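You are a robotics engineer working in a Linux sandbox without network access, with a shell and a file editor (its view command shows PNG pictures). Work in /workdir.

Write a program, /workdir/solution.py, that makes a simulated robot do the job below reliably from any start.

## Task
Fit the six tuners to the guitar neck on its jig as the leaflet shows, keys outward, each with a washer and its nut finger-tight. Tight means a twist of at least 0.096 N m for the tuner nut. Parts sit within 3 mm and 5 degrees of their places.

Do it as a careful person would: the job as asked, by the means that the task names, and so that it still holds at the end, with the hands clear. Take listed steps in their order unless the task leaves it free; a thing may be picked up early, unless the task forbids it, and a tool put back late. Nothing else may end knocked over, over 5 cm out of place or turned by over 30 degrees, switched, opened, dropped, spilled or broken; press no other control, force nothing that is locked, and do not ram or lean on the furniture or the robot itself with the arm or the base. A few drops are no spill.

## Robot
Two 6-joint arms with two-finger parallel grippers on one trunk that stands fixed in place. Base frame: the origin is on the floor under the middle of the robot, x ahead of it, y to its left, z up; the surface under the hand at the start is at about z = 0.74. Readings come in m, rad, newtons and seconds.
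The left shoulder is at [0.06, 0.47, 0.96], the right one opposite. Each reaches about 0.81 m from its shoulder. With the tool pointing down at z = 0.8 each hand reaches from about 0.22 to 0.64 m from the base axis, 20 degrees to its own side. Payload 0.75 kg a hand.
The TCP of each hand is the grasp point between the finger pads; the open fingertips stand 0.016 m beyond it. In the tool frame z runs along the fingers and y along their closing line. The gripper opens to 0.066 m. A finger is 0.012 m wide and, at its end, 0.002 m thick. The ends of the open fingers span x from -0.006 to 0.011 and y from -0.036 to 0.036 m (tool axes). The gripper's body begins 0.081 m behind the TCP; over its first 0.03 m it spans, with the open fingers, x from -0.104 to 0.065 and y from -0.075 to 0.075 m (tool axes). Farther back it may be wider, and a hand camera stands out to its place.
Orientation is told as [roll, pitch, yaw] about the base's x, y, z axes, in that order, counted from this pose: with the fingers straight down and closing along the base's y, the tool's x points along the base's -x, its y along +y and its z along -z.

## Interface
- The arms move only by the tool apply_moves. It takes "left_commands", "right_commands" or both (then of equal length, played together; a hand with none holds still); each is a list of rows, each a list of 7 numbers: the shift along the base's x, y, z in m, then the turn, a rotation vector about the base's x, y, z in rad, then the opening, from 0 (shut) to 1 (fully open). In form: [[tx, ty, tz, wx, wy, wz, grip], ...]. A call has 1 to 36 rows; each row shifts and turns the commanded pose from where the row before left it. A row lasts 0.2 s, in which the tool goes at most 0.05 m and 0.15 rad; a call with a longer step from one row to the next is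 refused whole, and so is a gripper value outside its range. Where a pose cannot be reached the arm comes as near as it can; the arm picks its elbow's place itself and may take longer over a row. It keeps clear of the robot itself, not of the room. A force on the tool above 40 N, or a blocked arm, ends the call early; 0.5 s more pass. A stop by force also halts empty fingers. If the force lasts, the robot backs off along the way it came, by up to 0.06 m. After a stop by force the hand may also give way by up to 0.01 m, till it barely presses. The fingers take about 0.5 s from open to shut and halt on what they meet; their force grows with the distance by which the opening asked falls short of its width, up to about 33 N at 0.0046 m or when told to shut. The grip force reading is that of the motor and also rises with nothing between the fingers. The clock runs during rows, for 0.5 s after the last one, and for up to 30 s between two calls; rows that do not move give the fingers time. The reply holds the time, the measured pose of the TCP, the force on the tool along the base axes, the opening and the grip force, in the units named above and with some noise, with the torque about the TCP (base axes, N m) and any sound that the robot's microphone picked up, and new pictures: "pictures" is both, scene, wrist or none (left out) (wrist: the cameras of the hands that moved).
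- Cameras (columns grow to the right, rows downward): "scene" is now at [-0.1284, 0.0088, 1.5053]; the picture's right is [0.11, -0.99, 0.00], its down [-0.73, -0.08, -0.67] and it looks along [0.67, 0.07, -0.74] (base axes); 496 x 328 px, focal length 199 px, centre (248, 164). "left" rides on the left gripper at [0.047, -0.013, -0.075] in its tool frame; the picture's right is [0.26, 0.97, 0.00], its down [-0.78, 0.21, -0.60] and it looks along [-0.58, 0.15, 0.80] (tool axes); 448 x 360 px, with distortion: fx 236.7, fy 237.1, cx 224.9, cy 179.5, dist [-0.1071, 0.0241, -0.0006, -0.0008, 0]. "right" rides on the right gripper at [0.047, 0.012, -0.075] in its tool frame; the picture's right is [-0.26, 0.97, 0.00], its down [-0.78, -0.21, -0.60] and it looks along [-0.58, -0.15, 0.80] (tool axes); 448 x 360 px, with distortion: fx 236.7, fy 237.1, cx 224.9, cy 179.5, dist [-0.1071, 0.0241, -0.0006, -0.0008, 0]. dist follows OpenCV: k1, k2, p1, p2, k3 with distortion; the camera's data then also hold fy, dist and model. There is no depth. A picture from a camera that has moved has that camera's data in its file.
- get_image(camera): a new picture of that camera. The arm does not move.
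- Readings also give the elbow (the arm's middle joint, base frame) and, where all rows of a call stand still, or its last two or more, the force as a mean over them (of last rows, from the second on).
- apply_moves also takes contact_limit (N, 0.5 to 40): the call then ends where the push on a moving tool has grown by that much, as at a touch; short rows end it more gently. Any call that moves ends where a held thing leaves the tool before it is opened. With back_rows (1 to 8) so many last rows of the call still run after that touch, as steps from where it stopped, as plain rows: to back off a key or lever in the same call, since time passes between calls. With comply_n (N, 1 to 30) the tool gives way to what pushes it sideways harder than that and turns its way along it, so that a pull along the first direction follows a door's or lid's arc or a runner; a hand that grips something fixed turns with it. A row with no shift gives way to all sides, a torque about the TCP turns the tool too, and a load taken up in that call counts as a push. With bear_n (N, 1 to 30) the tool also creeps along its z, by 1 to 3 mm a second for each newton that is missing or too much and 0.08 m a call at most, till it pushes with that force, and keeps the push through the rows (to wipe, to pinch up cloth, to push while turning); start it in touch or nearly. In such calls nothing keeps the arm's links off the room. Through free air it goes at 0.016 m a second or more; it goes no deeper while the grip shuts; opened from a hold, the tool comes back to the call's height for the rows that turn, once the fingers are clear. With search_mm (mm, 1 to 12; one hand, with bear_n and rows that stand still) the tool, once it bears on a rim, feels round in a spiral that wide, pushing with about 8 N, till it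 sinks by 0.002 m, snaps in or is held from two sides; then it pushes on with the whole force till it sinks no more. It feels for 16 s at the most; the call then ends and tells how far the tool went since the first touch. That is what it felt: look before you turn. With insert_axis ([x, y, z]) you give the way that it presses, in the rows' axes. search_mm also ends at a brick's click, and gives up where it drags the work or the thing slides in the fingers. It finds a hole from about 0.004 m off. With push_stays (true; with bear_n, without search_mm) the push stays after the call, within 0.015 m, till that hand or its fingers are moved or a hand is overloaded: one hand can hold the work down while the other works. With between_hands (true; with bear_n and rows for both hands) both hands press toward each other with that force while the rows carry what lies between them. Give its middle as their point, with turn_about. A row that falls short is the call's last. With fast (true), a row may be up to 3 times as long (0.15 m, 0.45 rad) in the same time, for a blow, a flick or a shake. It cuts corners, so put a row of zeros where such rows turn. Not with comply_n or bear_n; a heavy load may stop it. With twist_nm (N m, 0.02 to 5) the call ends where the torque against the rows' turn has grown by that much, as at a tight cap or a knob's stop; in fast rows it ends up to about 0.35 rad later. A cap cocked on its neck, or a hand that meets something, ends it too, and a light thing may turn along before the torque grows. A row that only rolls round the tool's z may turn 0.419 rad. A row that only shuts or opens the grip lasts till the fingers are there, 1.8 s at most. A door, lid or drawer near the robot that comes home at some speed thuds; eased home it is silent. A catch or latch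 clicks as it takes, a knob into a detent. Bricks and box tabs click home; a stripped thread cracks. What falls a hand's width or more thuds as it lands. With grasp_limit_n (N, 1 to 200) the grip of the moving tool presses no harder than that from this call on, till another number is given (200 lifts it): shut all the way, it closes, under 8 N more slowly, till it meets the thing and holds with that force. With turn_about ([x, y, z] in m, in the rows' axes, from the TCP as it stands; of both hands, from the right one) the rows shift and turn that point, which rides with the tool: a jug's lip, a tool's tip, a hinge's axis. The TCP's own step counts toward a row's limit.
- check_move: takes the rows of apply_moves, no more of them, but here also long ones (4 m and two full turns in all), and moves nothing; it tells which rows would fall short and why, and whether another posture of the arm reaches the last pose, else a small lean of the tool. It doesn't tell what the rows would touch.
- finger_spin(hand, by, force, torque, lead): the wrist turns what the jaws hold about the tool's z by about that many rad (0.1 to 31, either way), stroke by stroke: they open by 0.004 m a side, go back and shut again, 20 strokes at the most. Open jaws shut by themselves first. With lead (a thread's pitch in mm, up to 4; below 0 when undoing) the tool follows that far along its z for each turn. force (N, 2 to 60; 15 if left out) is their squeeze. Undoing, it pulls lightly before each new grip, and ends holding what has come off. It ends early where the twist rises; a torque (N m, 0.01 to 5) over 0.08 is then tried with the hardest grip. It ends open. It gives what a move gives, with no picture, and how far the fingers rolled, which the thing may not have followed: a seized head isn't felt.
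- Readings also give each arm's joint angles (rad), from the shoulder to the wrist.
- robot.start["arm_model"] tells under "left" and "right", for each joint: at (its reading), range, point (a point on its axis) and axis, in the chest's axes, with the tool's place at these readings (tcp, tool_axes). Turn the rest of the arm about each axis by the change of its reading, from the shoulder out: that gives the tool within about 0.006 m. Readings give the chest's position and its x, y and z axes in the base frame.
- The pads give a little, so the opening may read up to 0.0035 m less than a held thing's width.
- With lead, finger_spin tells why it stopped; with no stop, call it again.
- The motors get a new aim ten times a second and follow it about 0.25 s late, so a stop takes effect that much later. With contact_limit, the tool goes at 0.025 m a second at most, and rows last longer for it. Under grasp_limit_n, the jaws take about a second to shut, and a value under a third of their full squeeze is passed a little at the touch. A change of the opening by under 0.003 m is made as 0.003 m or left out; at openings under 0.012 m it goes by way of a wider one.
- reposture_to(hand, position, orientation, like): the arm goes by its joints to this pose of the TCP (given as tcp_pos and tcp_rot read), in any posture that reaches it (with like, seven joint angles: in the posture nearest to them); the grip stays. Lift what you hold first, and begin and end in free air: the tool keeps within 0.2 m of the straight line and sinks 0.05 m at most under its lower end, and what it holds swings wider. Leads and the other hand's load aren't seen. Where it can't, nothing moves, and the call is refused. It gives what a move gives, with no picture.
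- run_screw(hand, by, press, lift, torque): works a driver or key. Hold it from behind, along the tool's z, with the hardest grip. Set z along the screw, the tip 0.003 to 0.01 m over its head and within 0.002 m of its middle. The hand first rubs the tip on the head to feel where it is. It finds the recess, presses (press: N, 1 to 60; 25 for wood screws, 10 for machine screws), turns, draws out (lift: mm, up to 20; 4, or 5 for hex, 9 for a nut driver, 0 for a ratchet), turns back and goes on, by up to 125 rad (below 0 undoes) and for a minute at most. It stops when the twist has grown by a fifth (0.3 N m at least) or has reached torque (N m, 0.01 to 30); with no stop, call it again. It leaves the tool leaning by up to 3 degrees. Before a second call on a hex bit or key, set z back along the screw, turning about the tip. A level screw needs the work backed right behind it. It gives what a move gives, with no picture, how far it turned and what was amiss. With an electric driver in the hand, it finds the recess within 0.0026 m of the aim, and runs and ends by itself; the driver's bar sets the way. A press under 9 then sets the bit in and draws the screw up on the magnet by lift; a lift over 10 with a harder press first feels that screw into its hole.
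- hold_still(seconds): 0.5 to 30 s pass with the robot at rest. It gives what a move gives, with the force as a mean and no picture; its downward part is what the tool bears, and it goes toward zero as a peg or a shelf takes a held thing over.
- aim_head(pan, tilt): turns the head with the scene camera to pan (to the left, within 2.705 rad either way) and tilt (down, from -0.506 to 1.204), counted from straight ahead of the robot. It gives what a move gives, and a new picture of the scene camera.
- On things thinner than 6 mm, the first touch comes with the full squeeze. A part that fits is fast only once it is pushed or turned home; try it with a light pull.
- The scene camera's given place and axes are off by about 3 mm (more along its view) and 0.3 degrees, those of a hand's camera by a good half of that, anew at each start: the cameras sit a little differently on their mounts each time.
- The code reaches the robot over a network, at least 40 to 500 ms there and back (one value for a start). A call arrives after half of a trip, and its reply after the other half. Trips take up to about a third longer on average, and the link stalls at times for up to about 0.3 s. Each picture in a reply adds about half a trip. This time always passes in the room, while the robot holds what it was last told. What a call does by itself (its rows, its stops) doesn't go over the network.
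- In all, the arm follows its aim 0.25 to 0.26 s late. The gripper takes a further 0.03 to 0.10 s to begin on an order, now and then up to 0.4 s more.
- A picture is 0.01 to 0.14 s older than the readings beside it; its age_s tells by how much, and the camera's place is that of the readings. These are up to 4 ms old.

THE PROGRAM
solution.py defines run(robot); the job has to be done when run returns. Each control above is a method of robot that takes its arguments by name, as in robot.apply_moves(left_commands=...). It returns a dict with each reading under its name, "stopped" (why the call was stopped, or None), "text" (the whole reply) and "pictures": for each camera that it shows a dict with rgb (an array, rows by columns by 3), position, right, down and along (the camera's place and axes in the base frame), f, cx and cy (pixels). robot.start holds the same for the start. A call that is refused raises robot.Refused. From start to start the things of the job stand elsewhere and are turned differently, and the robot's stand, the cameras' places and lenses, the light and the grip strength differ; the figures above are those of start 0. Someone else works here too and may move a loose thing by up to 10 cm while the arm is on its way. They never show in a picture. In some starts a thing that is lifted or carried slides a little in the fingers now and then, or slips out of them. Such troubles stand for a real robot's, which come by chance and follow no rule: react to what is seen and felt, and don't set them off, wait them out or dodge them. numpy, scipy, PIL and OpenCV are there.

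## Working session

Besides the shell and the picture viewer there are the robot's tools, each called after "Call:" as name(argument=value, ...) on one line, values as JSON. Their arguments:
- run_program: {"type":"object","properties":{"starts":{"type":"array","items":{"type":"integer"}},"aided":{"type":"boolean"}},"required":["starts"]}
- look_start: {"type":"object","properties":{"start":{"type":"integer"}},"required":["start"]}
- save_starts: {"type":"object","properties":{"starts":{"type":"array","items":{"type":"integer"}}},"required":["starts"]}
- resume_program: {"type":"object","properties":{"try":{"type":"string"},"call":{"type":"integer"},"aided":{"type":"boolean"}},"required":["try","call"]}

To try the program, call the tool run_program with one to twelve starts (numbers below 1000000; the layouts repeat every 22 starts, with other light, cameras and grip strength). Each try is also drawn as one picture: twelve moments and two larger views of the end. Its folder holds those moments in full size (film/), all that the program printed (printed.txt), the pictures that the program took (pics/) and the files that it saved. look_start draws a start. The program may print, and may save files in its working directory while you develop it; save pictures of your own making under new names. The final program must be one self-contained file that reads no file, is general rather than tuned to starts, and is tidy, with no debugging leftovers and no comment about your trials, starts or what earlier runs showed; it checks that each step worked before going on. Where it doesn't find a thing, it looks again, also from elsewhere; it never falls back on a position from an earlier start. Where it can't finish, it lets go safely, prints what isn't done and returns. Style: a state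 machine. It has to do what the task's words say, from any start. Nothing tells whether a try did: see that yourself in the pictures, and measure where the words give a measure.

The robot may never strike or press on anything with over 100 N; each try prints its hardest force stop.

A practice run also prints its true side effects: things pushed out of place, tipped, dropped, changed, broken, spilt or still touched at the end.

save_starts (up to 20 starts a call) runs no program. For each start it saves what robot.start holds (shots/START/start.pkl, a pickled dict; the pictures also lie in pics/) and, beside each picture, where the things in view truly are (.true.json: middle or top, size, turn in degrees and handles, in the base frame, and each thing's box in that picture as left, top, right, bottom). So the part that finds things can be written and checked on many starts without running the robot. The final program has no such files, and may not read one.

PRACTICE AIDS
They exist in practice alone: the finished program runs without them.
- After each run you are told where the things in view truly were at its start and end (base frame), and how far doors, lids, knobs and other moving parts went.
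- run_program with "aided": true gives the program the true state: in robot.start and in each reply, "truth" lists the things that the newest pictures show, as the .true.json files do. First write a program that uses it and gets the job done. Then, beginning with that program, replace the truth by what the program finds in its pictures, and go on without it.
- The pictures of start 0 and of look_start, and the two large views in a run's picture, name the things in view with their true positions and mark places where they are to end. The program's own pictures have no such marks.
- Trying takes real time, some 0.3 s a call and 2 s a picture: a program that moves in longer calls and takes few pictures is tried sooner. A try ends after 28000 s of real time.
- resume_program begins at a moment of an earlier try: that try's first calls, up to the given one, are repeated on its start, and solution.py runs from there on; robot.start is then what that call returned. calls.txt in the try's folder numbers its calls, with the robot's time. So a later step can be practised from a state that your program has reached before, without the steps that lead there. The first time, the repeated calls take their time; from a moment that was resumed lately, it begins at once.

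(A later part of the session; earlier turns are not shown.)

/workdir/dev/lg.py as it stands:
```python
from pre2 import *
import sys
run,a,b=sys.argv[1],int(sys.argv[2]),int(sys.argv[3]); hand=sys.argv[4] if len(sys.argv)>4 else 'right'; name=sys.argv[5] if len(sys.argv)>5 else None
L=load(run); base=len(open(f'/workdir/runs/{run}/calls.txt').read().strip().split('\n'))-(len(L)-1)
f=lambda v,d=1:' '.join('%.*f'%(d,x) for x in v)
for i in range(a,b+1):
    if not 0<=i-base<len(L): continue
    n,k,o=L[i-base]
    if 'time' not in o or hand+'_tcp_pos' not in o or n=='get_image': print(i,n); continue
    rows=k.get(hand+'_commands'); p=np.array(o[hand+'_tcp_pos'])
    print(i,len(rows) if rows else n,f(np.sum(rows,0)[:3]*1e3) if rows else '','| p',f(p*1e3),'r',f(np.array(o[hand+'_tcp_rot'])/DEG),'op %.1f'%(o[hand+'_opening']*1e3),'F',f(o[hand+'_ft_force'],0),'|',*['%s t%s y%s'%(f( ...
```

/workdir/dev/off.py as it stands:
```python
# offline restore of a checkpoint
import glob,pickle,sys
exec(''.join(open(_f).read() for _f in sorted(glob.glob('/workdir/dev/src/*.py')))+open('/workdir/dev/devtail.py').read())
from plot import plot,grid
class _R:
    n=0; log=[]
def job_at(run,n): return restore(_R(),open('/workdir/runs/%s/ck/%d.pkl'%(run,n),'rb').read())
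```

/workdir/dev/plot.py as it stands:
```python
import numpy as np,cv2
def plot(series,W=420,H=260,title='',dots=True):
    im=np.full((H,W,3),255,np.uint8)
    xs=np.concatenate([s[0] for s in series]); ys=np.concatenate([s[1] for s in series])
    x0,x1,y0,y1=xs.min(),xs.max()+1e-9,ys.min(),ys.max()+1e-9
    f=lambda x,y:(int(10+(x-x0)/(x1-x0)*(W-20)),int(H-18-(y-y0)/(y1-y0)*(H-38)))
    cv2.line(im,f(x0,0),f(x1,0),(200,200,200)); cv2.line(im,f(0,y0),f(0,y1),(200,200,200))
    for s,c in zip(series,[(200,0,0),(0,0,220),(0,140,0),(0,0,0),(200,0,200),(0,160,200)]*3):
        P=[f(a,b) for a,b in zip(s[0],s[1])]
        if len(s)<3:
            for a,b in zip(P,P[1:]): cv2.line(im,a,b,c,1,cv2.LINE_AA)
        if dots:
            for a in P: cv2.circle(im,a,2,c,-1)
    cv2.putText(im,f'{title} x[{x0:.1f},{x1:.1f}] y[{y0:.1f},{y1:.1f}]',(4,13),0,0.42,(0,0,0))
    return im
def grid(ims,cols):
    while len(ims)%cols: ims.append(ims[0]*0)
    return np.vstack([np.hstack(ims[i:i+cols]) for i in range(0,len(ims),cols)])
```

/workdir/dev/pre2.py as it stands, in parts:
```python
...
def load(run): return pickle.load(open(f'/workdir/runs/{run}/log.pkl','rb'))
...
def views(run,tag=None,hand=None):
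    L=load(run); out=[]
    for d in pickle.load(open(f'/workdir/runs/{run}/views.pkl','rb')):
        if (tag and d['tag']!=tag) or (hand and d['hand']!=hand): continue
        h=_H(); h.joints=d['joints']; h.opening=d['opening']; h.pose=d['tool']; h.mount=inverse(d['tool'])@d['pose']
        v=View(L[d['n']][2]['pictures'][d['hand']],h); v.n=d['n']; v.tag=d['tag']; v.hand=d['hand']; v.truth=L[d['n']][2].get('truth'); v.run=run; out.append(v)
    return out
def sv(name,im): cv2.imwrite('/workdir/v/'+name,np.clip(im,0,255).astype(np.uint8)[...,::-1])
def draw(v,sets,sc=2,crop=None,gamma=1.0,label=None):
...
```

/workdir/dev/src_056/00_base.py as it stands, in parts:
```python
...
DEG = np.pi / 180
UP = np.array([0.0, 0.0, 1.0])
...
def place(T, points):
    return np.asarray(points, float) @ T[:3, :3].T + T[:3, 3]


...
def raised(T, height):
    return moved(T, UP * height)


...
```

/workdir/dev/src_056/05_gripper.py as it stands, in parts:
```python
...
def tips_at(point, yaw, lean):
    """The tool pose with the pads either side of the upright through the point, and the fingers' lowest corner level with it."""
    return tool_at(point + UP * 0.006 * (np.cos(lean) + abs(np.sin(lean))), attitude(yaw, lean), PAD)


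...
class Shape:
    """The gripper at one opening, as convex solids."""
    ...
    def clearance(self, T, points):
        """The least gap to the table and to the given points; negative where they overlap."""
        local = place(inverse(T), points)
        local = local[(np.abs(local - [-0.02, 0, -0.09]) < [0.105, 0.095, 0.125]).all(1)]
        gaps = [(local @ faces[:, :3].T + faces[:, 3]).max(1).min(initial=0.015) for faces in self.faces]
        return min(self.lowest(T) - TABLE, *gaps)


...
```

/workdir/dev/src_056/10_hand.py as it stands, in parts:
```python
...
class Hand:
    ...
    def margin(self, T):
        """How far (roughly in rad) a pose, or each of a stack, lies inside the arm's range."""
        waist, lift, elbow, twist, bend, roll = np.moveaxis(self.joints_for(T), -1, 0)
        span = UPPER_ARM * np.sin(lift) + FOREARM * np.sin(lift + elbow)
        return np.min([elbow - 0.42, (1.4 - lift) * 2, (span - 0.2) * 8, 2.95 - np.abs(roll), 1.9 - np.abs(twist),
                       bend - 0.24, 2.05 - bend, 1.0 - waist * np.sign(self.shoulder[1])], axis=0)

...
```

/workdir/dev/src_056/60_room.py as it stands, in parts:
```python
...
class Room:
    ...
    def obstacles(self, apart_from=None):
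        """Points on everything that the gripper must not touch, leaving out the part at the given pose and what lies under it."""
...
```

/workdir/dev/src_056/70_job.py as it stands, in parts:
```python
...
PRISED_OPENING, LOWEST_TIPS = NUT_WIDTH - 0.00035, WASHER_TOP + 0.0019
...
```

```bash
cd /workdir/dev; N=5 python3 rep.py 57; grep -h "Not finished" ../runs/057*/out.txt | cut -c1-200
```

```text
#### 057_start22 last: finish [1251] | pickT 9 seat 8 down 3 neck 1 1 ring 10 chkW 6 plans 16 chkN 10 strokes 67
   plan_strokes [1249] | !! TROUBLE Trouble no hand can turn a nut 1249
   plan_strokes [1251] | !! TROUBLE Trouble no hand can turn a nut 1251
   plan_strokes [1251] | !! TROUBLE Trouble no hand can turn a nut 1251
   plan_strokes [1251] | !! TROUBLE Trouble no hand can turn a nut 1251
   plan_strokes [1251] | !! TROUBLE Trouble no hand can turn a nut 1251 ...+8
#### 057_start23 last: finish [1942] | pickT 9 seat 8 down 3 neck 1 1 ring 12 chkW 6 plans 6 chkN 20 strokes 147
   turn_nut [1189] |  [1192] apply_moves stopped: stopped in row 4 (right hand): the held thing left the tool; the commanded pose is now the measured 
   turn_nut [1638] |  [1640] apply_moves stopped: stopped in row 4 (right hand): the held thing left the tool; the commanded pose is now the measured 
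   grip_nut [1845] |  [1847] ['heard: thud']
#### 057_start24 last: finish [1177] | pickT 21 seat 17 down 14 neck 1 0 ring 0 chkW 0 plans 0 chkN 0 strokes 0
   seat_tuner [80] |  [81] apply_moves stopped: stopped in row 5 (left hand): the held thing left the tool; the commanded pose is now the measured one
   seat_tuner [80] | !! TROUBLE Lost a part slipped out of the fingers 81
   carry_neck [749] |  [755] apply_moves stopped: stopped in row 9 (left hand): the held thing left the tool; the commanded pose is now the measured o
   carry_neck [749] | !! TROUBLE Lost a part slipped out of the fingers 755
   find_neck [757] | !! TROUBLE Trouble the neck or the peg board is no longer to be found 774 ...+10
#### 057_start25 last: finish [1431] | pickT 9 seat 8 down 2 neck 1 1 ring 11 chkW 6 plans 17 chkN 14 strokes 69
   pick_tuner [99] | tuner not at its place
   plan_strokes [1429] | !! TROUBLE Trouble no hand can turn a nut 1429
   plan_strokes [1431] | !! TROUBLE Trouble no hand can turn a nut 1431
   plan_strokes [1431] | !! TROUBLE Trouble no hand can turn a nut 1431
   plan_strokes [1431] | !! TROUBLE Trouble no hand can turn a nut 1431 ...+9
#### 057_start27 last: finish [1403] | pickT 9 seat 8 down 3 neck 1 1 ring 12 chkW 6 plans 6 chkN 20 strokes 72
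#### 057_start28 last: finish [1519] | pickT 10 seat 8 down 4 neck 1 1 ring 12 chkW 6 plans 6 chkN 22 strokes 69
#### 057_start31 last: finish [1440] | pickT 9 seat 8 down 3 neck 1 1 ring 12 chkW 6 plans 6 chkN 18 strokes 75
#### 057_start32 last: finish [1515] | pickT 9 seat 6 down 1 neck 1 1 ring 12 chkW 6 plans 6 chkN 19 strokes 67
   pick_tuner [71] | tuner not at its place
   pick_tuner [146] | tuner not at its place
#### 057_start34 last: finish [1824] | pickT 8 seat 7 down 2 neck 2 1 ring 12 chkW 6 plans 6 chkN 24 strokes 127
   pick_neck [294] |  [300] apply_moves stopped: stopped in row 4 (left hand): the force on the tool passed its limit at 48 N (the readings are from a
   pick_neck [294] | !! TROUBLE Trouble the hand met something 300
   turn_nut [798] |  [807] apply_moves stopped: stopped in row 4 (right hand): the held thing left the tool; the commanded pose is now the measured on
   grip_nut [1109] |  [1111] ['heard: thud']
   grip_nut [1594] |  [1598] ['heard: thud']
#### 057_start35 last: finish [1295] | pickT 6 seat 6 down 0 neck 1 1 ring 6 chkW 6 plans 0 chkN 0 strokes 0
   press_washer [466] |  [481] apply_moves stopped: stopped in row 1 (right hand): the force on the tool passed its limit at 40 N (the readings are fr
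   press_washer [466] | !! TROUBLE Trouble the hand met something 481
   search_ring [647] | !! TROUBLE Trouble a washer is lost 701
   search_ring [701] | !! TROUBLE Trouble a washer is lost 755
   search_ring [755] | !! TROUBLE Trouble a washer is lost 809 ...+9
#### 057_start37 last: finish [1255] | pickT 13 seat 10 down 7 neck 1 1 ring 34 chkW 5 plans 0 chkN 0 strokes 0
   place_ring [746] |  [759] apply_moves stopped: stopped in row 1 (right hand): the held thing left the tool; the commanded pose is now the measured 
   place_ring [746] | !! TROUBLE Lost a part slipped out of the fingers 759
   search_ring [763] | !! TROUBLE Trouble a washer is lost 817
   search_ring [1082] | !! TROUBLE Trouble a washer is lost 1135
#### 057_start38 last: finish [1910] | pickT 12 seat 9 down 5 neck 1 1 ring 12 chkW 6 plans 6 chkN 18 strokes 145
   pick_tuner [189] | tuner not at its place
   turn_nut [1492] |  [1493] apply_moves stopped: stopped in row 6 (right hand): the held thing left the tool; the commanded pose is now the measured 
Not finished: no hand can turn a nut, and recover was tried too often. Still to be done: 0 tuners into their pockets, 0 washers, 3 nuts.
Not finished: no more tuners were found, and recover was tried too often. Still to be done: 1 tuners into their pockets, the neck onto them, 6 washers, 6 nuts.
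Not finished: no hand can turn a nut, and recover was tried too often. Still to be done: 0 tuners into their pockets, 0 washers, 2 nuts.
Not finished: a washer is lost, and recover was tried too often. Still to be done: 0 tuners into their pockets, 1 washers, 6 nuts.
Not finished: a washer is lost, and choose_ring was tried too often. Still to be done: 0 tuners into their pockets, 1 washers, 6 nuts.
```

```bash
cd /workdir/dev; grep -E "^(strokes|plan nut)" ../runs/057_start22/out.txt ../runs/057_start25/out.txt ../runs/057_start23/out.txt ../runs/057_start38/out.txt ../runs/057_start34/out.txt| cut -c9-150; cat > y7.py <<'EOF'
exec(open('off.py').read())
for run,n in (('057_start22',1249),('057_start25',1429)):
    job,name=job_at(run,n); room=job.room; print(run,job.seat,room.tight,room.nuts,room.seat(job.seat)[:3,3],room.board[:3,3])
    seat=room.seat(job.seat); obstacles=room.obstacles(apart_from=seat); yaws=np.arange(0,360,10)*DEG
    for op in (0.03,):
      shape=Shape(op)
      for lean in np.array([0,-15,-28,-34,-39,-43,-47,-51])*DEG:
        poses=np.array([tips_at(place(seat,UP*LOWEST_TIPS),y,lean) for y in yaws])
        gap=np.array([shape.clearance(T,obstacles) for T in poses])
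        s=''
        for hand in job.hands:
            m=np.minimum(hand.margin(poses),hand.margin(raised(poses,0.025)))
            s+=' '+''.join('.' if a<0.01 else 'O' if g>0.002 else 'o' if g>0 else 'x' for a,g in zip(m,gap))
        print('%4d'%round(lean/DEG),s)
EOF
python3 y7.py
```

```text
057_start22/out.txt:plan nut 5 right [ 615.69 -342.77] lean -12 yaws -1 40 cost 1.22 peg 
057_start22/out.txt:strokes right lean 0.0 from 239.99999999999997 span 309.99999999999994 cost 0.53
057_start22/out.txt:plan nut 3 right [ 615.51 -376.87] lean -12 yaws -1 40 cost 1.02 peg 
057_start22/out.txt:strokes right lean -14.999999999999998 from 335.0 span 129.99999999999997 cost 0.88
057_start22/out.txt:plan nut 1 right [ 581.32 -375.89] lean 22 yaws -121 250 cost 1.57 peg 
057_start22/out.txt:strokes right lean -14.999999999999998 from 5.0 span 70.0 cost 1.62
057_start22/out.txt:plan nut 2 right [ 581.75 -342.62] lean 22 yaws 179 240 cost 1.49 peg 
057_start25/out.txt:plan nut 5 right [ 576.08 -302.56] lean -12 yaws 30 40 cost 1.01 peg 
057_start25/out.txt:strokes right lean 0.0 from 250.00000000000003 span 309.99999999999994 cost 0.43
057_start25/out.txt:plan nut 3 right [ 592.52 -272.36] lean -12 yaws 30 50 cost 1.13 peg 
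057_start25/out.txt:strokes right lean -14.999999999999998 from 340.0 span 129.99999999999997 cost 0.88
057_start25/out.txt:plan nut 4 right [ 604.87 -318.63] lean -12 yaws 30 40 cost 1.34 peg 
057_start25/out.txt:strokes right lean -22.0 from 335.0 span 129.99999999999997 cost 0.98
057_start25/out.txt:plan nut 1 right [ 621.58 -288.91] lean 22 yaws 150 200 cost 1.58 peg 
057_start25/out.txt:strokes left lean -34.0 from 245.00000000000003 span 129.99999999999997 cost 1.17
057_start25/out.txt:plan nut 2 right [ 633.17 -336.83] lean 22 yaws -150 200 cost 1.59 peg 
057_start23/out.txt:plan nut 5 right [ 528.83 -247.42] lean 12 yaws -120 260 cost 1.10 peg 
057_start23/out.txt:strokes right lean 0.0 from 245.00000000000003 span 309.99999999999994 cost 0.44
057_start23/out.txt:plan nut 3 right [ 528.72 -282.24] lean 12 yaws 0 200 cost 1.11 peg 
057_start23/out.txt:strokes right lean -22.0 from 340.0 span 129.99999999999997 cost 0.86
057_start23/out.txt:plan nut 4 right [ 561.37 -280.83] lean 12 yaws -120 250 cost 1.40 peg 
057_start23/out.txt:strokes right lean -28.0 from 340.0 span 129.99999999999997 cost 1.04
057_start23/out.txt:plan nut 1 right [ 562.25 -247.39] lean 22 yaws 180 260 cost 1.46 peg 
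057_start23/out.txt:strokes left lean -28.0 from 245.00000000000003 span 129.99999999999997 cost 1.04
057_start23/out.txt:plan nut 2 right [ 595.2  -279.63] lean 22 yaws 179 200 cost 1.61 peg 
057_start23/out.txt:strokes right lean -22.0 from 10.0 span 70.0 cost 1.37
057_start23/out.txt:plan nut 0 right [ 592.68 -245.82] lean 30 yaws 179 250 cost 1.90 peg 
057_start23/out.txt:strokes left lean -28.0 from 280.0 span 70.0 cost 1.44
057_start38/out.txt:plan nut 5 right [ 573.72 -289.25] lean 12 yaws -131 190 cost 1.12 peg 
057_start38/out.txt:strokes right lean 0.0 from 250.00000000000003 span 309.99999999999994 cost 0.44
057_start38/out.txt:plan nut 3 right [ 567.64 -322.18] lean 12 yaws 170 200 cost 1.19 peg 
057_start38/out.txt:strokes right lean -22.0 from 340.0 span 129.99999999999997 cost 0.85
057_start38/out.txt:plan nut 4 right [ 600.53 -328.72] lean 12 yaws -131 200 cost 1.36 peg 
057_start38/out.txt:strokes right lean -28.0 from 340.0 span 129.99999999999997 cost 1.04
057_start38/out.txt:plan nut 2 right [ 606.69 -294.68] lean 22 yaws 169 200 cost 1.46 peg 
057_start38/out.txt:strokes right lean -22.0 from 10.0 span 70.0 cost 1.37
057_start38/out.txt:plan nut 1 right [ 634.05 -333.59] lean 22 yaws 169 200 cost 1.55 peg 
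057_start38/out.txt:strokes left lean -28.0 from 245.00000000000003 span 129.99999999999997 cost 1.05
057_start38/out.txt:plan nut 0 right [ 640.84 -300.62] lean 30 yaws 169 250 cost 1.81 peg 
057_start38/out.txt:strokes left lean -28.0 from 280.0 span 70.0 cost 1.43
057_start34/out.txt:plan nut 5 right [ 539.85 -256.77] lean 12 yaws -124 270 cost 1.10 peg 
057_start34/out.txt:strokes right lean 0.0 from 250.00000000000003 span 309.99999999999994 cost 0.45
057_start34/out.txt:plan nut 3 right [ 541.81 -222.86] lean 12 yaws -124 260 cost 1.29 peg 
057_start34/out.txt:strokes left lean -14.999999999999998 from 245.00000000000003 span 129.99999999999997 cost 0.73
057_start34/out.txt:plan nut 4 right [ 573.82 -259.76] lean 12 yaws -124 250 cost 1.32 peg 
057_start34/out.txt:strokes right lean -22.0 from 340.0 span 129.99999999999997 cost 0.95
057_start34/out.txt:plan nut 2 right [ 575.28 -226.64] lean 22 yaws 176 250 cost 1.47 peg 
057_start34/out.txt:strokes left lean -22.0 from 280.0 span 70.0 cost 1.28
057_start34/out.txt:plan nut 1 right [ 609.85 -227.49] lean 22 yaws -124 260 cost 1.55 peg 
057_start34/out.txt:strokes left lean 0.0 from 165.0 span 249.99999999999997 cost 0.39
057_start34/out.txt:plan nut 0 right [ 607.28 -260.91] lean 30 yaws 176 250 cost 1.89 peg 
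057_start34/out.txt:strokes left lean -14.999999999999998 from 250.00000000000003 span 129.99999999999997 cost 0.76
057_start22 2 [5, 3, 1] [5, 3, 1, 2] [ 0.57 -0.09  0.75] [ 0.62 -0.33  0.75]
   0  .................................... ....................................
 -15  .................................... ....O...............................
 -28  .................................... OOOoOOOOOO.........................O
 -34  .................................... OOOxOOOOOO........................OO
 -39  .................................... OOOxoOOOOO........................OO
 -43  .................................... OOO..oOOOOO.......................OO
 -47  .................................... OOO..xoOOOO.......................OO
 -51  .................................... OOo..xxOOOO.......................OO
057_start25 2 [5, 3, 4, 1] [5, 3, 4, 1, 2] [ 0.52 -0.03  0.75] [ 0.63 -0.28  0.75]
   0  .................................... ....................................
 -15  .................................... ..OOOOOO............................
 -28  ..............................OOO... OOOoOOOOOOO........................O
 -34  ............................OOOOOxO. OOOxOOOOOOO........................O
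 -39  ............................OOOOoxOO OOOxoOOOOOO.......................OO
 -43  ...........................OOOOoxxOO OOOx..OOOOOO......................OO
 -47  ...........................OOOo.xxOO OOOx..oOOOOO......................OO
 -51  O..........................ooox..xoO OOox..xOOOOO......................oO
```

```bash
cd /workdir/dev; sed -i 's/for op in (0.03,)/for op in (0.025,0.022)/; s/\[0,-15,-28,-34,-39,-43,-47,-51\]/[-15,-22,-28,-34,-39,-43]/' y7.py; python3 y7.py; for p in "23 1189" "23 1845" "34 798" "34 1109" "34 1594" "38 1492"; do set -- $p; echo "## $1 $2"; grep -B4 -A9 "== .* \[$2\]" ../runs/057_start$1/out.txt | grep -v "^==\|^  posts\|\['stopped" | cut -c1-150; done
```

```text
057_start22 2 [5, 3, 1] [5, 3, 1, 2] [ 0.57 -0.09  0.75] [ 0.62 -0.33  0.75]
 -15  .................................... ....O...............................
 -22  .................................... OOOOOOOOO...........................
 -28  .................................... OOOOOOOOOO.........................O
 -34  .................................... OOOoOOOOOO........................OO
 -39  .................................... OOOooOOOOO........................OO
 -43  .................................... OOO..oOOOOO.......................OO
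 -15  .................................... ....O...............................
 -22  .................................... OOOOOOOOO...........................
 -28  .................................... OOOOOOOOOO.........................O
 -34  .................................... OOOOOOOOOO........................OO
 -39  .................................... OOOooOOOOO........................OO
 -43  .................................... OOO..oOOOOO.......................OO
057_start25 2 [5, 3, 4, 1] [5, 3, 4, 1, 2] [ 0.52 -0.03  0.75] [ 0.63 -0.28  0.75]
 -15  .................................... ..OOOOOO............................
 -22  .................................... OOOOOOOOOO..........................
 -28  ..............................OOO... OOOOOOOOOOO........................O
 -34  ............................OOOOOoO. OOOoOOOOOOO........................O
 -39  ............................OOOOooOO OOOooOOOOOO.......................OO
 -43  ...........................OOOOoxxOO OOOx..OOOOOO......................OO
 -15  .................................... ..OOOOOO............................
 -22  .................................... OOOOOOOOOO..........................
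 -28  ..............................OOO... OOOOOOOOOOO........................O
 -34  ............................OOOOOOO. OOOOOOOOOOO........................O
 -39  ............................OOOOooOO OOOooOOOOOO.......................OO
 -43  ...........................OOOOoxoOO OOOo..OOOOOO......................OO
## 23 1189
     turned 120 [-2.41  1.46  0.02] op 13.1 0.15 [(0.783, -50.0)]  
top 34.28 yaw 460 True 2 [-0.36 -0.98 -0.59] op 13.6
   [1192] apply_moves stopped: stopped in row 4 (right hand): the held thing left the tool; the commanded pose is now the measured one
     turned 90 [-6.49 -0.34 -5.14] op 4.4 0.09 [(0.783, -104.0)] RESISTED 
nut 61 0.9 [-0.29 -0.22 34.46] -26 expected 34.0 [([0.518, -0.072, 0.783], 0)]
top 34.04 yaw 465 True 4 [0.15 0.73 0.96] op 13.9
## 23 1845
top 36.11 yaw 339 True 1 [-0.21 -0.03 -0.07] op 13.8
     turned 60 [-0.07  0.88  0.33] op 13.3 0.04 [(0.785, -111.0)]  
   [1847] ['heard: thud']
top 35.95 yaw 339 True 2 [-0.22 -0.88 -0.57] op 13.8
     turned 60 [0.08 0.33 0.19] op 13.2 0.07 [(0.784, -170.0)]  
top 35.78 yaw 340 True 8 [ 0.03  0.1  -1.86] op 13.6
     turned 60 [-0.07  0.99 -1.  ] op 13.2 0.1 [(0.784, 129.0)]  
## 34 798
     turned 300 [0.1  0.72 1.86] op 13.3 0.11 [(0.783, 41.0)]  
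top 34.48 yaw 551 True 2 [-2.59  0.4  -4.16] op 13.8
   [807] apply_moves stopped: stopped in row 4 (right hand): the held thing left the tool; the commanded pose is now the measured one
     turned 270 [  7.1  -10.06  -3.13] op 0.0 -0.04 [(0.783, 166.0)] RESISTED 
nut 46 0.72 [-0.2   0.27 34.05] -26 expected 33.7 [([0.418, -0.022, 0.783], 0)]
top 33.90 yaw 554 True 8 [-1.93 -0.62 -2.31] op 13.8
## 34 1109
top 36.95 yaw 460 True 2 [ 1.21 -1.7   1.82] op 13.8
     turned 120 [0.11 0.67 1.84] op 13.3 0.07 [(0.785, 70.0)]  
   [1111] ['heard: thud']
top 36.62 yaw 460 True 2 [2.09 0.53 3.1 ] op 13.8
     turned 120 [ 1.2  -0.55  3.38] op 13.3 0.12 [(0.785, -50.0)]  
top 36.28 yaw 460 True 3 [1.57 1.05 3.21] op 13.8
     turned 120 [ 1.99 -0.07  3.46] op 13.3 0.06 [(0.785, -170.0)]  
## 34 1594
top 36.93 yaw 406 True 3 [ 0.3  -0.36  2.14] op 13.8
     turned 241 [ 1.8  -0.89  2.3 ] op 13.3 0.1 [(0.785, -44.0)]  
   [1598] ['heard: thud']
top 36.27 yaw 406 True 4 [ 0.19 -1.31  1.77] op 13.8
     turned 240 [ 1.87 -0.94  1.96] op 13.3 0.14 [(0.784, 76.0)]  
top 35.60 yaw 405 True 3 [ 0.12 -1.41  1.14] op 13.8
     turned 240 [ 1.91 -0.75  1.01] op 13.3 0.15 [(0.783, -164.0)]  
## 38 1492
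nut 51 0.8 [ 0.21 -0.14 34.5 ] 12 expected 34.1 [([0.518, -0.034, 0.783], 0)]
top 34.09 yaw 53 True 8 [-1.09 -0.55 -2.22] op 13.7
   [1493] apply_moves stopped: stopped in row 6 (right hand): the held thing left the tool; the commanded pose is now the measured one
     turned 13 [-0.71 -0.32 -4.89] op 4.7 -0.09 [(0.783, -96.0)] RESISTED trial
nut 56 0.85 [-0.04 -0.03 34.3 ] 14 expected 34.1 [([0.518, -0.034, 0.783], 0)]
```

```bash
cd /workdir/dev; grep -E "^(plan washer|before|after|washer |    down|  shut|in hand|  settled|!!|== press|== search)" ../runs/057_start35/out.txt | awk '/plan washer/{c++} c>=1' | cut -c1-160 | head -75
```

```text
plan washer 5 right [ 542.99 -131.02] lean 22 yaws -121 240 cost 2.04 peg 
  shut 12 [ 1.08 -0.03 -0.81] op 16.6 [([0.545, -0.132, 0.761], 0)]
in hand 43 1.0 [ 0.63 -0.05  0.66] [ 0.19 -0.13 -0.36] [([0.519, -0.022, 0.803], 0)]
  settled True [-0.04 -0.22 -0.59]
in hand 43 1.0 [-0.15 -0.05  0.32] [ 0.12 -0.11 -0.08] [([0.52, -0.023, 0.799], 0)]
  settled True [-0.52  0.01 -0.19]
== press_washer [369]
before [([0.519, -0.022, 0.783], 29)]
    down 4 [0.28 0.25 0.08] 2
after True [([0.518, -0.022, 0.779], 0)]
washer 13 111
plan washer 3 right [ 533.94 -164.62] lean 30 yaws -106 240 cost 2.35 peg 
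  shut 13 [-0.   -0.47  0.24] op 17.7 [([0.537, -0.165, 0.761], 0)]
in hand 45 0.98 [ 0.23 -0.1   0.59] [-0.29 -0.05  2.07] [([0.519, 0.016, 0.803], 1)]
  settled True [ 0.15 -0.51 -0.12]
in hand 43 0.93 [-0.14 -0.06  0.29] [-0.25 -0.2   0.14] [([0.52, 0.015, 0.799], 1)]
  settled True [ 0.25 -0.26  0.19]
== press_washer [415]
before [([0.518, 0.016, 0.779], 0)]
    down 4 [ 0.27 -1.12  0.03] 2
after True [([0.518, 0.016, 0.779], 0)]
washer 10 100
plan washer 4 right [ 567.34 -174.45] lean 30 yaws -106 240 cost 2.66 peg 
  shut 13 [-2.23 -0.12  0.95] op 17.7 [([0.569, -0.175, 0.761], 2)]
in hand 45 1.0 [-0.09 -0.08  0.37] [-0.14 -0.01  1.13] [([0.569, -0.022, 0.804], 2)]
  settled True [-0.28  0.34 -0.01]
in hand 40 0.87 [-0.14 -0.04  0.31] [-0.13 -0.05 -0.9 ] [([0.569, -0.023, 0.799], 1)]
  settled True [-0.37 -0.28  0.4 ]
== press_washer [466]
before [([0.568, -0.022, 0.779], 0)]
!! TROUBLE Trouble the hand met something 481
plan washer 4 right [ 600.39 -183.95] lean 30 yaws -107 240 cost 2.68 peg 
  shut 11 [-0.62  0.77  1.37] op 17.5 [([0.602, -0.185, 0.761], 2)]
in hand 34 0.76 [ 0.1  -0.12  0.23] [ 0.01  0.18 -0.04] [([0.568, -0.022, 0.779], 0), ([0.57, -0.022, 0.806], 1)]
  settled True [-0.04 -0.08 -0.44]
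in hand 30 0.65 [-0.13  0.25  0.38] [-0.26 -0.21  0.14] [([0.568, -0.022, 0.779], 0), ([0.57, -0.023, 0.8], 1)]
  settled True [0.46 0.25 0.73]
== press_washer [526]
before [([0.569, -0.022, 0.779], 0), ([0.568, -0.021, 0.78], 0)]
    down 5 [1.5  0.62 4.78] 4
after False [([0.569, -0.021, 0.78], 0)]
washer 13 106
== press_washer [538]
before [([0.569, -0.021, 0.78], 0)]
    down 3 [0.46 1.   0.32] 2
after True [([0.569, -0.022, 0.779], 0), ([0.568, -0.022, 0.78], 0)]
washer 10 106
plan washer 1 right [ 577.59 -141.82] lean -36 yaws 73 60 cost 3.94 peg 
  shut 7 [1.28 0.07 0.96] op 17.7 [([0.578, -0.142, 0.761], 0)]
in hand 43 0.96 [-1.37  0.03  1.  ] [-1.36  1.05 -0.16] [([0.516, 0.055, 0.804], 1)]
  settled True [-0.14  0.48  0.68]
in hand 41 0.91 [ 0.    0.02 -0.04] [-0.33  0.32 -0.08] [([0.518, 0.054, 0.798], 0)]
  settled True [ 0.15 -0.57 -1.01]
== press_washer [585]
before [([0.519, 0.054, 0.779], 0)]
    down 4 [ 1.12  1.29 -0.1 ] 2
after True [([0.519, 0.055, 0.779], 0)]
washer 11 83
plan washer 2 right [ 610.43 -151.01] lean -41 yaws 73 60 cost 4.77 peg 
  shut 5 [-1.24  0.22 -1.18] op 17.7 [([0.61, -0.151, 0.761], 0)]
in hand 32 0.71 [-2.49 -0.14  2.09] [-1.21  0.77 -0.21] [([0.57, 0.018, 0.806], 1)]
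  settled True [ 0.46 -0.14  1.05]
in hand 37 0.82 [ 0.39  0.02 -0.69] [ 1.91 -1.12  0.18] [([0.567, 0.015, 0.799], 3)]
  settled True [-0.25  0.23 -0.4 ]
== press_washer [634]
before [([0.568, 0.017, 0.779], 0)]
    down 6 [ 0.96 -0.58 -0.65] 2
after True [([0.568, 0.016, 0.779], 0)]
washer 12 77
== search_ring [647]
!! TROUBLE Trouble a washer is lost 701
== search_ring [701]
!! TROUBLE Trouble a washer is lost 755
== search_ring [755]
!! TROUBLE Trouble a washer is lost 809
```

```bash
cd /workdir/dev; python3 lg.py 057_start35 463 483 right washer | cut -c1-150; grep -A7 -E "== press_washer" ../runs/057_start*/out.txt | grep -E "before|after|down" | sed 's/.*start\([0-9]*\).out.txt./\1 /' | awk '/before/{printf "\n%s b:",$1; n=split($0,a,"], "); printf "%s", substr(a[n],1,3)} /down/{printf " %s",$0} /after/{n=split($0,a,"], "); printf " %s %s",$3, substr(a[n],1,3)}' | grep -v "b:0)\].*True 0)" | cut -c1-120
```

```text
463 1 3.0 1.1 5.0 | p 558.7 -27.1 791.8 r 5.8 27.3 -109.9 op 17.7 F -16 -12 3 | 568 -24 786 t3 y-121.0
464 1 1.4 0.5 2.5 | p 560.9 -26.3 794.3 r 5.9 27.3 -109.7 op 17.7 F -15 -10 3 | 570 -23 789 t3 y-121.0
465 1 0.0 0.0 0.0 | p 562.1 -26.4 794.3 r 6.3 27.4 -109.6 op 24.7 F -1 0 3 | 568 -22 779 t0 y-113.0
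466 1 3.1 2.2 27.9 | p 560.4 -27.0 799.2 r 5.7 26.9 -109.8 op 24.7 F 0 0 -6 | 568 -22 779 t0 y-113.0
467 1 0.0 0.0 0.0 | p 563.0 -26.4 807.2 r 6.1 27.5 -109.8 op 11.7 F 6 5 -4 | 568 -22 779 t0 y-113.0
468 1 -8.1 5.7 -11.6 | p 564.0 -25.5 805.8 r 6.8 28.5 -110.2 op 11.7 F 15 10 1 | 568 -22 779 t0 y-113.0
469 1 -2.7 1.2 -7.5 | p 563.9 -24.6 805.8 r 7.4 29.1 -110.1 op 11.8 F 12 7 5 | 568 -22 779 t0 y-113.0
470 1 -2.3 0.8 -5.6 | p 563.9 -23.5 806.1 r 7.7 29.6 -110.0 op 11.8 F 11 6 7 | 568 -21 780 t1 y-113.0
471 1 -1.8 0.5 -3.0 | p 563.9 -23.3 806.1 r 7.8 29.7 -110.0 op 11.8 F 6 1 9 | 568 -21 780 t1 y-113.0
472 1 -1.7 0.4 -2.2 | p 563.8 -23.1 806.1 r 8.0 30.0 -110.1 op 11.8 F 8 3 9 | 568 -21 780 t1 y-113.0
473 1 -1.7 0.3 -2.6 | p 563.7 -22.9 806.0 r 8.2 30.3 -110.0 op 11.7 F 8 4 10 | 568 -21 780 t1 y-113.0
474 1 -1.7 0.3 -2.2 | p 563.6 -22.8 806.0 r 8.4 30.5 -110.0 op 11.7 F 8 4 11 | 568 -21 780 t1 y-113.0
475 1 -1.7 0.2 -1.9 | p 563.2 -22.7 806.0 r 8.6 30.8 -110.0 op 11.6 F 9 3 12 | 568 -21 780 t1 y-113.0
476 1 -1.7 0.0 -3.8 | p 563.1 -22.6 805.9 r 8.7 31.0 -110.1 op 11.6 F 9 2 13 | 568 -21 780 t1 y-113.0
477 1 -1.6 0.0 -2.8 | p 562.9 -22.5 805.8 r 8.9 31.4 -110.1 op 11.4 F 8 2 13 | 568 -20 780 t1 y-113.0
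478 1 -1.6 0.0 -3.6 | p 562.7 -22.3 805.7 r 9.0 31.8 -110.3 op 11.6 F 7 0 16 | 568 -20 780 t1 y-113.0
479 1 -1.5 0.0 -3.4 | p 562.6 -22.2 805.7 r 9.2 32.1 -110.3 op 11.6 F 6 1 17 | 568 -20 780 t1 y-113.0
480 1 -1.5 -0.1 -3.4 | p 562.6 -21.9 805.9 r 9.3 32.3 -110.3 op 11.6 F 4 -1 18 | 568 -20 780 t1 y-113.0
481 1 -1.5 -0.2 -2.5 | p 555.7 -21.6 790.8 r 8.5 31.6 -110.8 op 12.3 F -2 0 -0 | 518 -22 779 t0 y-97.0 568 -22 779 t0 y-113.0
482 1 0.0 0.0 0.0 | p 555.7 -21.8 790.9 r 8.9 31.4 -110.4 op 30.3 F 0 1 -0 | 518 -22 779 t0 y-97.0 569 -22 779 t0 y-113.0
483 4 2.2 0.5 51.6 | p 554.4 -22.5 825.5 r 8.2 30.8 -110.8 op 30.3 F -0 -1 -5 |

23 b:33) 23     down 4 [-1.58 -1.64 -0.64] 2 True 0)]
23 b:32) 23     down 4 [ 0.09 -0.2  -0.45] 2 True 0)]
23 b:29) 23     down 5 [0.61 1.21 0.1 ] 2 True 0)]
23 b:29) 23     down 4 [ 0.72 -0.55  0.3 ] 2 True 0)]
25 b:27) 25     down 3 [-1.1  -0.92  0.1 ] 2 True 0)]
25 b:30) 25     down 4 [0.41 0.72 0.16] 2 True 0)]
27 b:30) 27     down 3 [-0.75 -0.99 -0.49] 2 True 0)]
27 b:33) 27     down 3 [-1.21 -1.79 -0.43] 2 True 0)]
28 b:29) 28     down 5 [-0.29  1.05 -0.48] 2 True 0)]
31 b:32) 31     down 3 [-0.72 -0.65  0.13] 2 True 0)]
31 b:34) 31     down 6 [ 0.35  0.02 -0.02] 2 True 0)]
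31 b:28) 31     down 3 [-0.38  0.15 -0.24] 2 True 0)]
32 b:30) 32     down 5 [-1.86  0.62 -0.08] 2 True 0)]
32 b:30) 32     down 4 [ 0.01  0.7  -0.1 ] 2 True 0)]
32 b:30) 32     down 4 [-0.33  2.12  0.42] 2 True 0)]
32 b:32) 32     down 6 [ 0.2  -1.34 -0.88] 2 True 0)]
35 b:29) 35     down 4 [0.28 0.25 0.08] 2 True 0)]
35 b:0)] apply_moves 35 
35 b:0)] 35     down 5 [1.5  0.62 4.78] 4 False 0)]
37 b:29) 37     down 3 [-1.75 -0.65  0.23] 2 True 0)]
38 b:29) 38     down 3 [-1.28 -0.28  0.52] 2 True 0)]
```

```bash
cd /workdir/dev; awk '/== choose_ring/{c++} c>=1' ../runs/057_start37/out.txt | grep -vE "^(  posts|relocate|== choose|near|  settled)" | awk '/place_ring \[746\]/{f=1} {l[NR]=$0} f&&!p{for(i=NR-4;i<NR;i++)print l[i]; p=1} p' | cut -c1-160 | head -16; python3 lg.py 057_start37 747 762 right washer | cut -c1-190;  grep -E "^(found|plan washer|  shut|!!)" ../runs/057_start37/out.txt | tail -42 | cut -c1-120 | uniq | head -32
```

```text
plan washer 1 right [ 592.61 -105.42] lean -36 yaws 0 60 cost 4.10 peg 
== pick_ring [724]
  shut 16 [ 1.24 -0.75 -0.18] op 17.4 [([0.595, -0.102, 0.763], 13)]
  lifted [ 0.08  1.83 10.25] op 17.4 [([0.595, -0.1, 0.773], 13)] []
== place_ring [746]
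in hand 46 0.98 [-3.61 -1.11  3.21] [ 7.08 11.02 -0.05] [([0.469, 0.103, 0.806], 14)]
in hand 46 0.96 [ 0.32 -0.01 -0.68] [ 1.75 -0.66 -5.22] [([0.464, 0.1, 0.801], 15)]
   [759] apply_moves stopped: stopped in row 1 (right hand): the held thing left the tool; the commanded pose is now the measured one
   [759] ['stopped in row 1 (right hand): the held thing left the tool; the commanded pose is now the measured one']
!! TROUBLE Lost a part slipped out of the fingers 759
== recover [759]
== search_ring [763]
washer 110 121
!! TROUBLE Trouble a washer is lost 817
== recover [817]
== next_step [817]
747 18 -132.6 193.0 19.0 | p 460.0 105.4 819.6 r 0.8 -36.7 58.3 op 17.4 F -8 -10 2 | 465 102 807 t14 y-29.0
748 1 11.2 -1.8 6.0 | p 467.6 103.1 821.5 r 0.8 -36.3 58.6 op 17.4 F -14 -17 2 | 472 100 809 t14 y-29.0
749 1 -8.6 4.2 -1.4 | p 464.4 106.1 821.4 r 0.6 -36.2 58.7 op 17.4 F -7 -12 2 | 469 103 809 t14 y-29.0
750 1 -0.7 -0.1 -1.6 | p 464.4 107.0 821.7 r 0.6 -36.5 58.7 op 17.4 F -4 -7 3 | 469 104 810 t14 y-29.0
751 1 5.6 -4.8 0.5 | p 464.0 106.0 818.5 r 0.7 -36.4 58.8 op 17.4 F 7 10 1 | 468 103 806 t14 y-29.0
752 get_image
753 1 -9.1 2.5 3.3 | p 461.7 101.8 808.0 r 0.6 -35.5 58.6 op 17.4 F 16 20 -4 | 466 99 796 t15 y-29.0
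754 1 -1.9 0.2 4.8 | p 459.1 101.7 812.5 r 0.7 -35.4 58.6 op 17.4 F 15 20 -4 | 463 99 800 t15 y-29.0
755 1 2.7 0.0 -4.0 | p 458.9 101.5 812.6 r 0.7 -35.4 58.6 op 17.4 F -4 -8 -2 | 463 98 800 t15 y-29.0
756 1 2.5 -1.2 -4.1 | p 459.5 102.5 813.6 r 0.8 -35.8 58.5 op 17.4 F -0 2 0 | 464 100 801 t15 y-29.0
757 get_image
758 1 -6.4 0.5 -15.2 | p 459.2 103.0 805.8 r 0.6 -36.7 58.4 op 17.4 F 7 9 1 | 464 100 794 t39 y-27.0
759 1 7.5 -1.7 4.0 | p 457.0 103.3 807.9 r 0.9 -36.1 58.9 op 15.3 F -7 -10 0 |
760 apply_moves  | p 457.1 103.3 808.1 r 0.9 -36.1 59.0 op 15.3 F -6 -9 0 |
761 apply_moves  | p 457.2 103.4 808.3 r 0.9 -36.2 59.0 op 15.3 F -6 -8 -1 |
762 1 0.0 0.0 0.0 | p 458.6 104.7 809.6 r 0.8 -36.7 58.9 op 30.3 F 7 10 -2 |
found washer [442.94  68.89 779.6 ]
plan washer 0 left [442.94  68.89] lean -12 yaws -45 320 cost 0.80 flat 
found washer [442.98  68.73 779.6 ]
plan washer 0 left [442.98  68.73] lean -12 yaws -45 320 cost 0.80 flat 
found washer [442.64  68.43 779.6 ]
plan washer 0 left [442.64  68.43] lean -12 yaws -45 320 cost 0.80 flat 
found washer [442.74  69.02 779.6 ]
plan washer 0 left [442.74  69.02] lean -12 yaws -45 320 cost 0.79 flat 
found washer [443.38  68.76 779.6 ]
plan washer 0 left [443.38  68.76] lean -12 yaws -45 320 cost 0.84 flat 
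found washer [443.43  68.26 779.6 ]
plan washer 0 left [443.43  68.26] lean -12 yaws -45 320 cost 0.94 flat 
found washer [443.13  68.87 779.6 ]
plan washer 0 left [443.13  68.87] lean -12 yaws -45 320 cost 0.80 flat 
found washer [443.34  68.54 779.6 ]
plan washer 0 left [443.34  68.54] lean -12 yaws -45 320 cost 0.87 flat 
found washer [443.43  68.96 779.6 ]
plan washer 0 left [443.43  68.96] lean -12 yaws -45 320 cost 0.81 flat 
!! TROUBLE Trouble a washer is lost 1135
found washer [442.86  69.44 779.6 ]
plan washer 0 left [442.86  69.44] lean -12 yaws -45 320 cost 0.79 flat 
found washer [443.07  68.76 779.6 ]
plan washer 0 left [443.07  68.76] lean -12 yaws -45 320 cost 0.80 flat 
found washer [442.88  68.58 779.6 ]
plan washer 0 left [442.88  68.58] lean -12 yaws -45 320 cost 0.80 flat 
found washer [442.98  69.24 779.6 ]
plan washer 0 left [442.98  69.24] lean -12 yaws -45 320 cost 0.79 flat 
found washer [442.75  69.28 779.6 ]
plan washer 0 left [442.75  69.28] lean -12 yaws -45 320 cost 0.79 flat 
found washer [443.39  68.8  779.6 ]
plan washer 0 left [443.39  68.8 ] lean -12 yaws -45 320 cost 0.83 flat 
found washer [443.08  69.09 779.6 ]
```

```bash
cd /workdir/dev; sed -n '/== pick_neck/,$p' ../runs/057_start24/out.txt | cut -c1-170 | head -40; python3 lg.py 057_start24 745 757 left neck | cut -c1-150; sed -n '/== pick_neck/,$p' ../runs/057_start24/out.txt | grep -E "^(==|!!)" | cut -c1-60 | tr '\n' ' ' | cut -c1-2500
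```

```text
== pick_neck [740]
neck grip [0] [278.15 334.64 764.  ]
  neck 0.93 [-167.54  -23.45  -21.48] [ 0.37 -0.12 -1.58] vs guess [-0.1  -0.04  1.52] op 60.1 [4.0, 0.1, 3.3]
  neck 0.92 [-168.6   -23.17  -21.35] [ 0.16  0.06 -1.61] vs guess [-1.17  0.23  1.65] op 46.8 [-2.4, 1.6, 1.8]
== carry_neck [749]
  neck 0.9 [-168.93  -22.34  -10.9 ] [ 0.32  0.01 -1.43] vs guess [-0.51 -0.05  0.44] op 46.8 [-0.7, -1.5, -11.3]
plate 0.23161764705882354 [ 1.61 -0.5   0.14] [ 0.01  0.02 -0.14]
   [755] apply_moves stopped: stopped in row 9 (left hand): the held thing left the tool; the commanded pose is now the measured one
   [755] ['stopped in row 9 (left hand): the held thing left the tool; the commanded pose is now the measured one']
!! TROUBLE Lost a part slipped out of the fingers 755
== recover [755]
== find_neck [757]
relocate 0.13 [-24.8   58.61  -1.33] 1.920099861770418
relocate 0.06 [-53.15 -39.21   0.61] 5.874112902167075
relocate 0.07 [-53.17 -41.77   0.09] 5.951855478251629
relocate 0.07 [-52.78 -39.92   1.24] 6.012525471929474
!! TROUBLE Trouble the neck or the peg board is no longer to be found 774
== recover [774]
== next_step [774]
== check_tuners [774]
sits 108 0.79 [-0.71  0.93 -0.16] 0.62 [-0.75  1.75  0.  ] 0.9
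sits 47 0.34 [ 0.72  0.86 -0.04] -0.3 [ 0.24 -5.75 -0.  ] 1.25
sits 66 0.49 [ 0.15 -0.03 -0.04] -0.23 [-5.75 -0.49  0.  ] 1.26
== take_tuner_out [778]
post [-4.73  9.51  0.  ] 1.1633585691452026
!! TROUBLE Trouble no tuner can be reached 780
== recover [780]
== next_step [780]
== choose_tuner [780]
== search_tuners [780]
[]
!! TROUBLE Trouble no more tuners were found 825
== recover [825]
== next_step [825]
== choose_tuner [825]
== search_tuners [825]
[]
!! TROUBLE Trouble no more tuners were found 869
== recover [869]
== next_step [869]
745 1 0.0 3.6 -6.2 | p 281.7 333.2 792.7 r 1.2 -0.1 -90.8 op 60.1 F 1 -2 3 |
746 4 -0.5 -0.2 -28.7 | p 280.1 333.4 764.5 r 0.7 -0.3 -91.1 op 60.1 F 1 -2 2 | 283 322 754 t0 y-92.0
747 1 6.8 -3.6 2.0 | p 281.6 332.7 764.5 r 0.2 0.0 -91.1 op 60.1 F -6 2 2 | 283 322 754 t0 y-92.0
748 1 0.0 0.0 0.0 | p 282.1 332.6 764.5 r 0.2 0.0 -91.2 op 46.8 F -2 2 2 | 282 322 754 t0 y-92.0
749 get_image
750 3 3.0 -1.3 16.8 | p 281.5 333.6 774.9 r 0.0 0.1 -91.0 op 46.8 F -1 -2 -11 | 281 323 764 t1 y-91.0
751 get_image
752 apply_moves  | p 282.4 333.4 775.3 r 0.1 0.1 -91.0 op 46.8 F 0 -1 -12 | 282 323 765 t0 y-91.0
753 get_image
754 6 -1.3 1.1 59.8 | p 279.7 335.2 834.0 r -0.3 0.2 -90.9 op 46.8 F -1 -0 -11 | 279 324 823 t1 y-91.0
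755 12 165.9 25.7 -0.9 | p 398.0 350.3 836.3 r 0.4 0.1 -89.9 op 0.0 F 2 -1 -0 |
756 1 0.0 0.0 0.0 | p 397.9 350.2 836.3 r 0.4 0.0 -89.9 op 30.0 F 1 -1 -1 |
757 4 2.4 -0.3 45.1 | p 396.0 351.4 873.6 r 0.1 0.3 -90.0 op 30.0 F -1 0 -5 |
== pick_neck [740] == carry_neck [749] !! TROUBLE Lost a part slipped out of the fingers 755 == recover [755] == find_neck [757] !! TROUBLE Trouble the neck or the peg board is no longer to == recover [774] == next_step [774] == check_tuners [774] == take_tuner_out [778] !! TROUBLE Trouble no tuner can be reached 780 == recover [780] == next_step [780] == choose_tuner [780] == search_tuners [780] !! TROUBLE Trouble no more tuners were found 825 == recover [825] == next_step [825] == choose_tuner [825] == search_tuners [825] !! TROUBLE Trouble no more tuners were found 869 == recover [869] == next_step [869] == choose_tuner [869] == search_tuners [869] !! TROUBLE Trouble no more tuners were found 913 == recover [913] == next_step [913] == choose_tuner [913] == search_tuners [913] !! TROUBLE Trouble no more tuners were found 957 == recover [957] == next_step [957] == choose_tuner [957] == search_tuners [957] !! TROUBLE Trouble no more tuners were found 1001 == recover [1001] == next_step [1001] == choose_tuner [1001] == search_tuners [1001] !! TROUBLE Trouble no more tuners were found 1045 == recover [1045] == next_step [1045] == choose_tuner [1045] == search_tuners [1045] !! TROUBLE Trouble no more tuners were found 1089 == recover [1089] == next_step [1089] == choose_tuner [1089] == search_tuners [1089] !! TROUBLE Trouble no more tuners were found 1133 == recover [1133] == next_step [1133] == choose_tuner [1133] == search_tuners [1133] !! TROUBLE Trouble no more tuners were found 1177 == recover [1177] == give_up [1177] == finish [1177] 
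```

```bash
cd /workdir/dev; cat src/45_neck*; cat > y8.py <<'EOF'
from pre2 import *
L=load('057_start24')
V=[v for v in views('057_start24') if 757<v.n<781]
ims=[draw(v,[],1,gamma=0.7) for v in V][:5]
n=[i for i in range(757,775) if L[i][0]=='aim_head'][0]
ims.append(cv2.resize(L[n][2]['pictures']['scene']['rgb'],(448,360)))
print([(v.n,v.hand) for v in V],n)
for i in (753,759,760,n): print(i,[(t['centre'],t['yaw'],t['tilt']) for t in L[i][2].get('truth',[]) if t['name']=='guitar neck'])
sv('a.png',np.vstack([np.hstack(ims[i:i+3]) for i in range(0,6,3)]))
EOF
python3 y8.py
```

```text
# ---------------------------------------------------------------- the neck
# Its frame stands on the headstock's face, amid the six holes, with the heel along +y.

HEAD_THICKNESS, HOLE_RADIUS, FRETBOARD_TOP = 0.015, 0.00522, 0.012
NECK_BALANCE, NECK_SEAT = 0.243, 0.022
HEAD = np.array([[-0.012, -0.086], [0.041, -0.072], [0.039, 0.06], [0.024, 0.077], [-0.024, 0.077], [-0.039, 0.06],
                 [-0.041, -0.066]])
HEAD_POINTS = lattice(steps(-0.041, 0.041, 0.004), steps(-0.082, 0.09, 0.004), [0])
NECK_POINTS = np.vstack([HEAD_POINTS, lattice(steps(-0.027, 0.027, 0.006), steps(0.094, 0.548, 0.006), [FRETBOARD_TOP + 0.002])])
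HEAD_PATTERN = Pattern(3 * MM, (rectangle(-0.056, 0.056, -0.1, 0.14), -1), (rectangle(-0.024, 0.024, 0.07, 0.1), 1), (HEAD, 1))
HOLES_PATTERN = Pattern(MM, *[(disc(seat, radius), value) for radius, value in ((0.009, 1), (0.005, -1)) for seat in SEATS])


def head_outline(view, T):
    points, tangents, normals = polygon(HEAD, 0, 0.003)
    rim = ~facing(view, T, points, normals) & (points[:, 1] < 0.07)
    return [Edges(view.red, *joined([circle(seat, HOLE_RADIUS, 20) for seat in SEATS]), 25),
            Edges(view.rgb, points[rim], tangents[rim], normals[rim], 20)]


def spot_neck(scene, guess):
    return HEAD_PATTERN.search(scene, scene.red - scene.blue, guess, np.array([0.2, 0.3]), range(-30, 31, 5))


def locate_neck(view, guess, reach=0.06, turn=24):
    rough, _ = HOLES_PATTERN.search(view, view.red, guess, reach, np.arange(-turn, turn + 1, 3))
    return Fit(view, head_outline, rough, spread(5, 5, 3, 4), (8, 6, 4, 2.5, 1.5, 1.5))


[(760, 'right'), (764, 'right'), (768, 'right'), (772, 'right'), (776, 'left'), (778, 'left'), (780, 'left')] 762
753 [([0.282, 0.323, 0.765], -91.0, 0)]
759 [([0.323, 0.336, 0.754], -96.0, 0)]
760 [([0.323, 0.336, 0.754], -96.0, 0)]
762 [([0.323, 0.336, 0.754], -96.0, 0)]
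```

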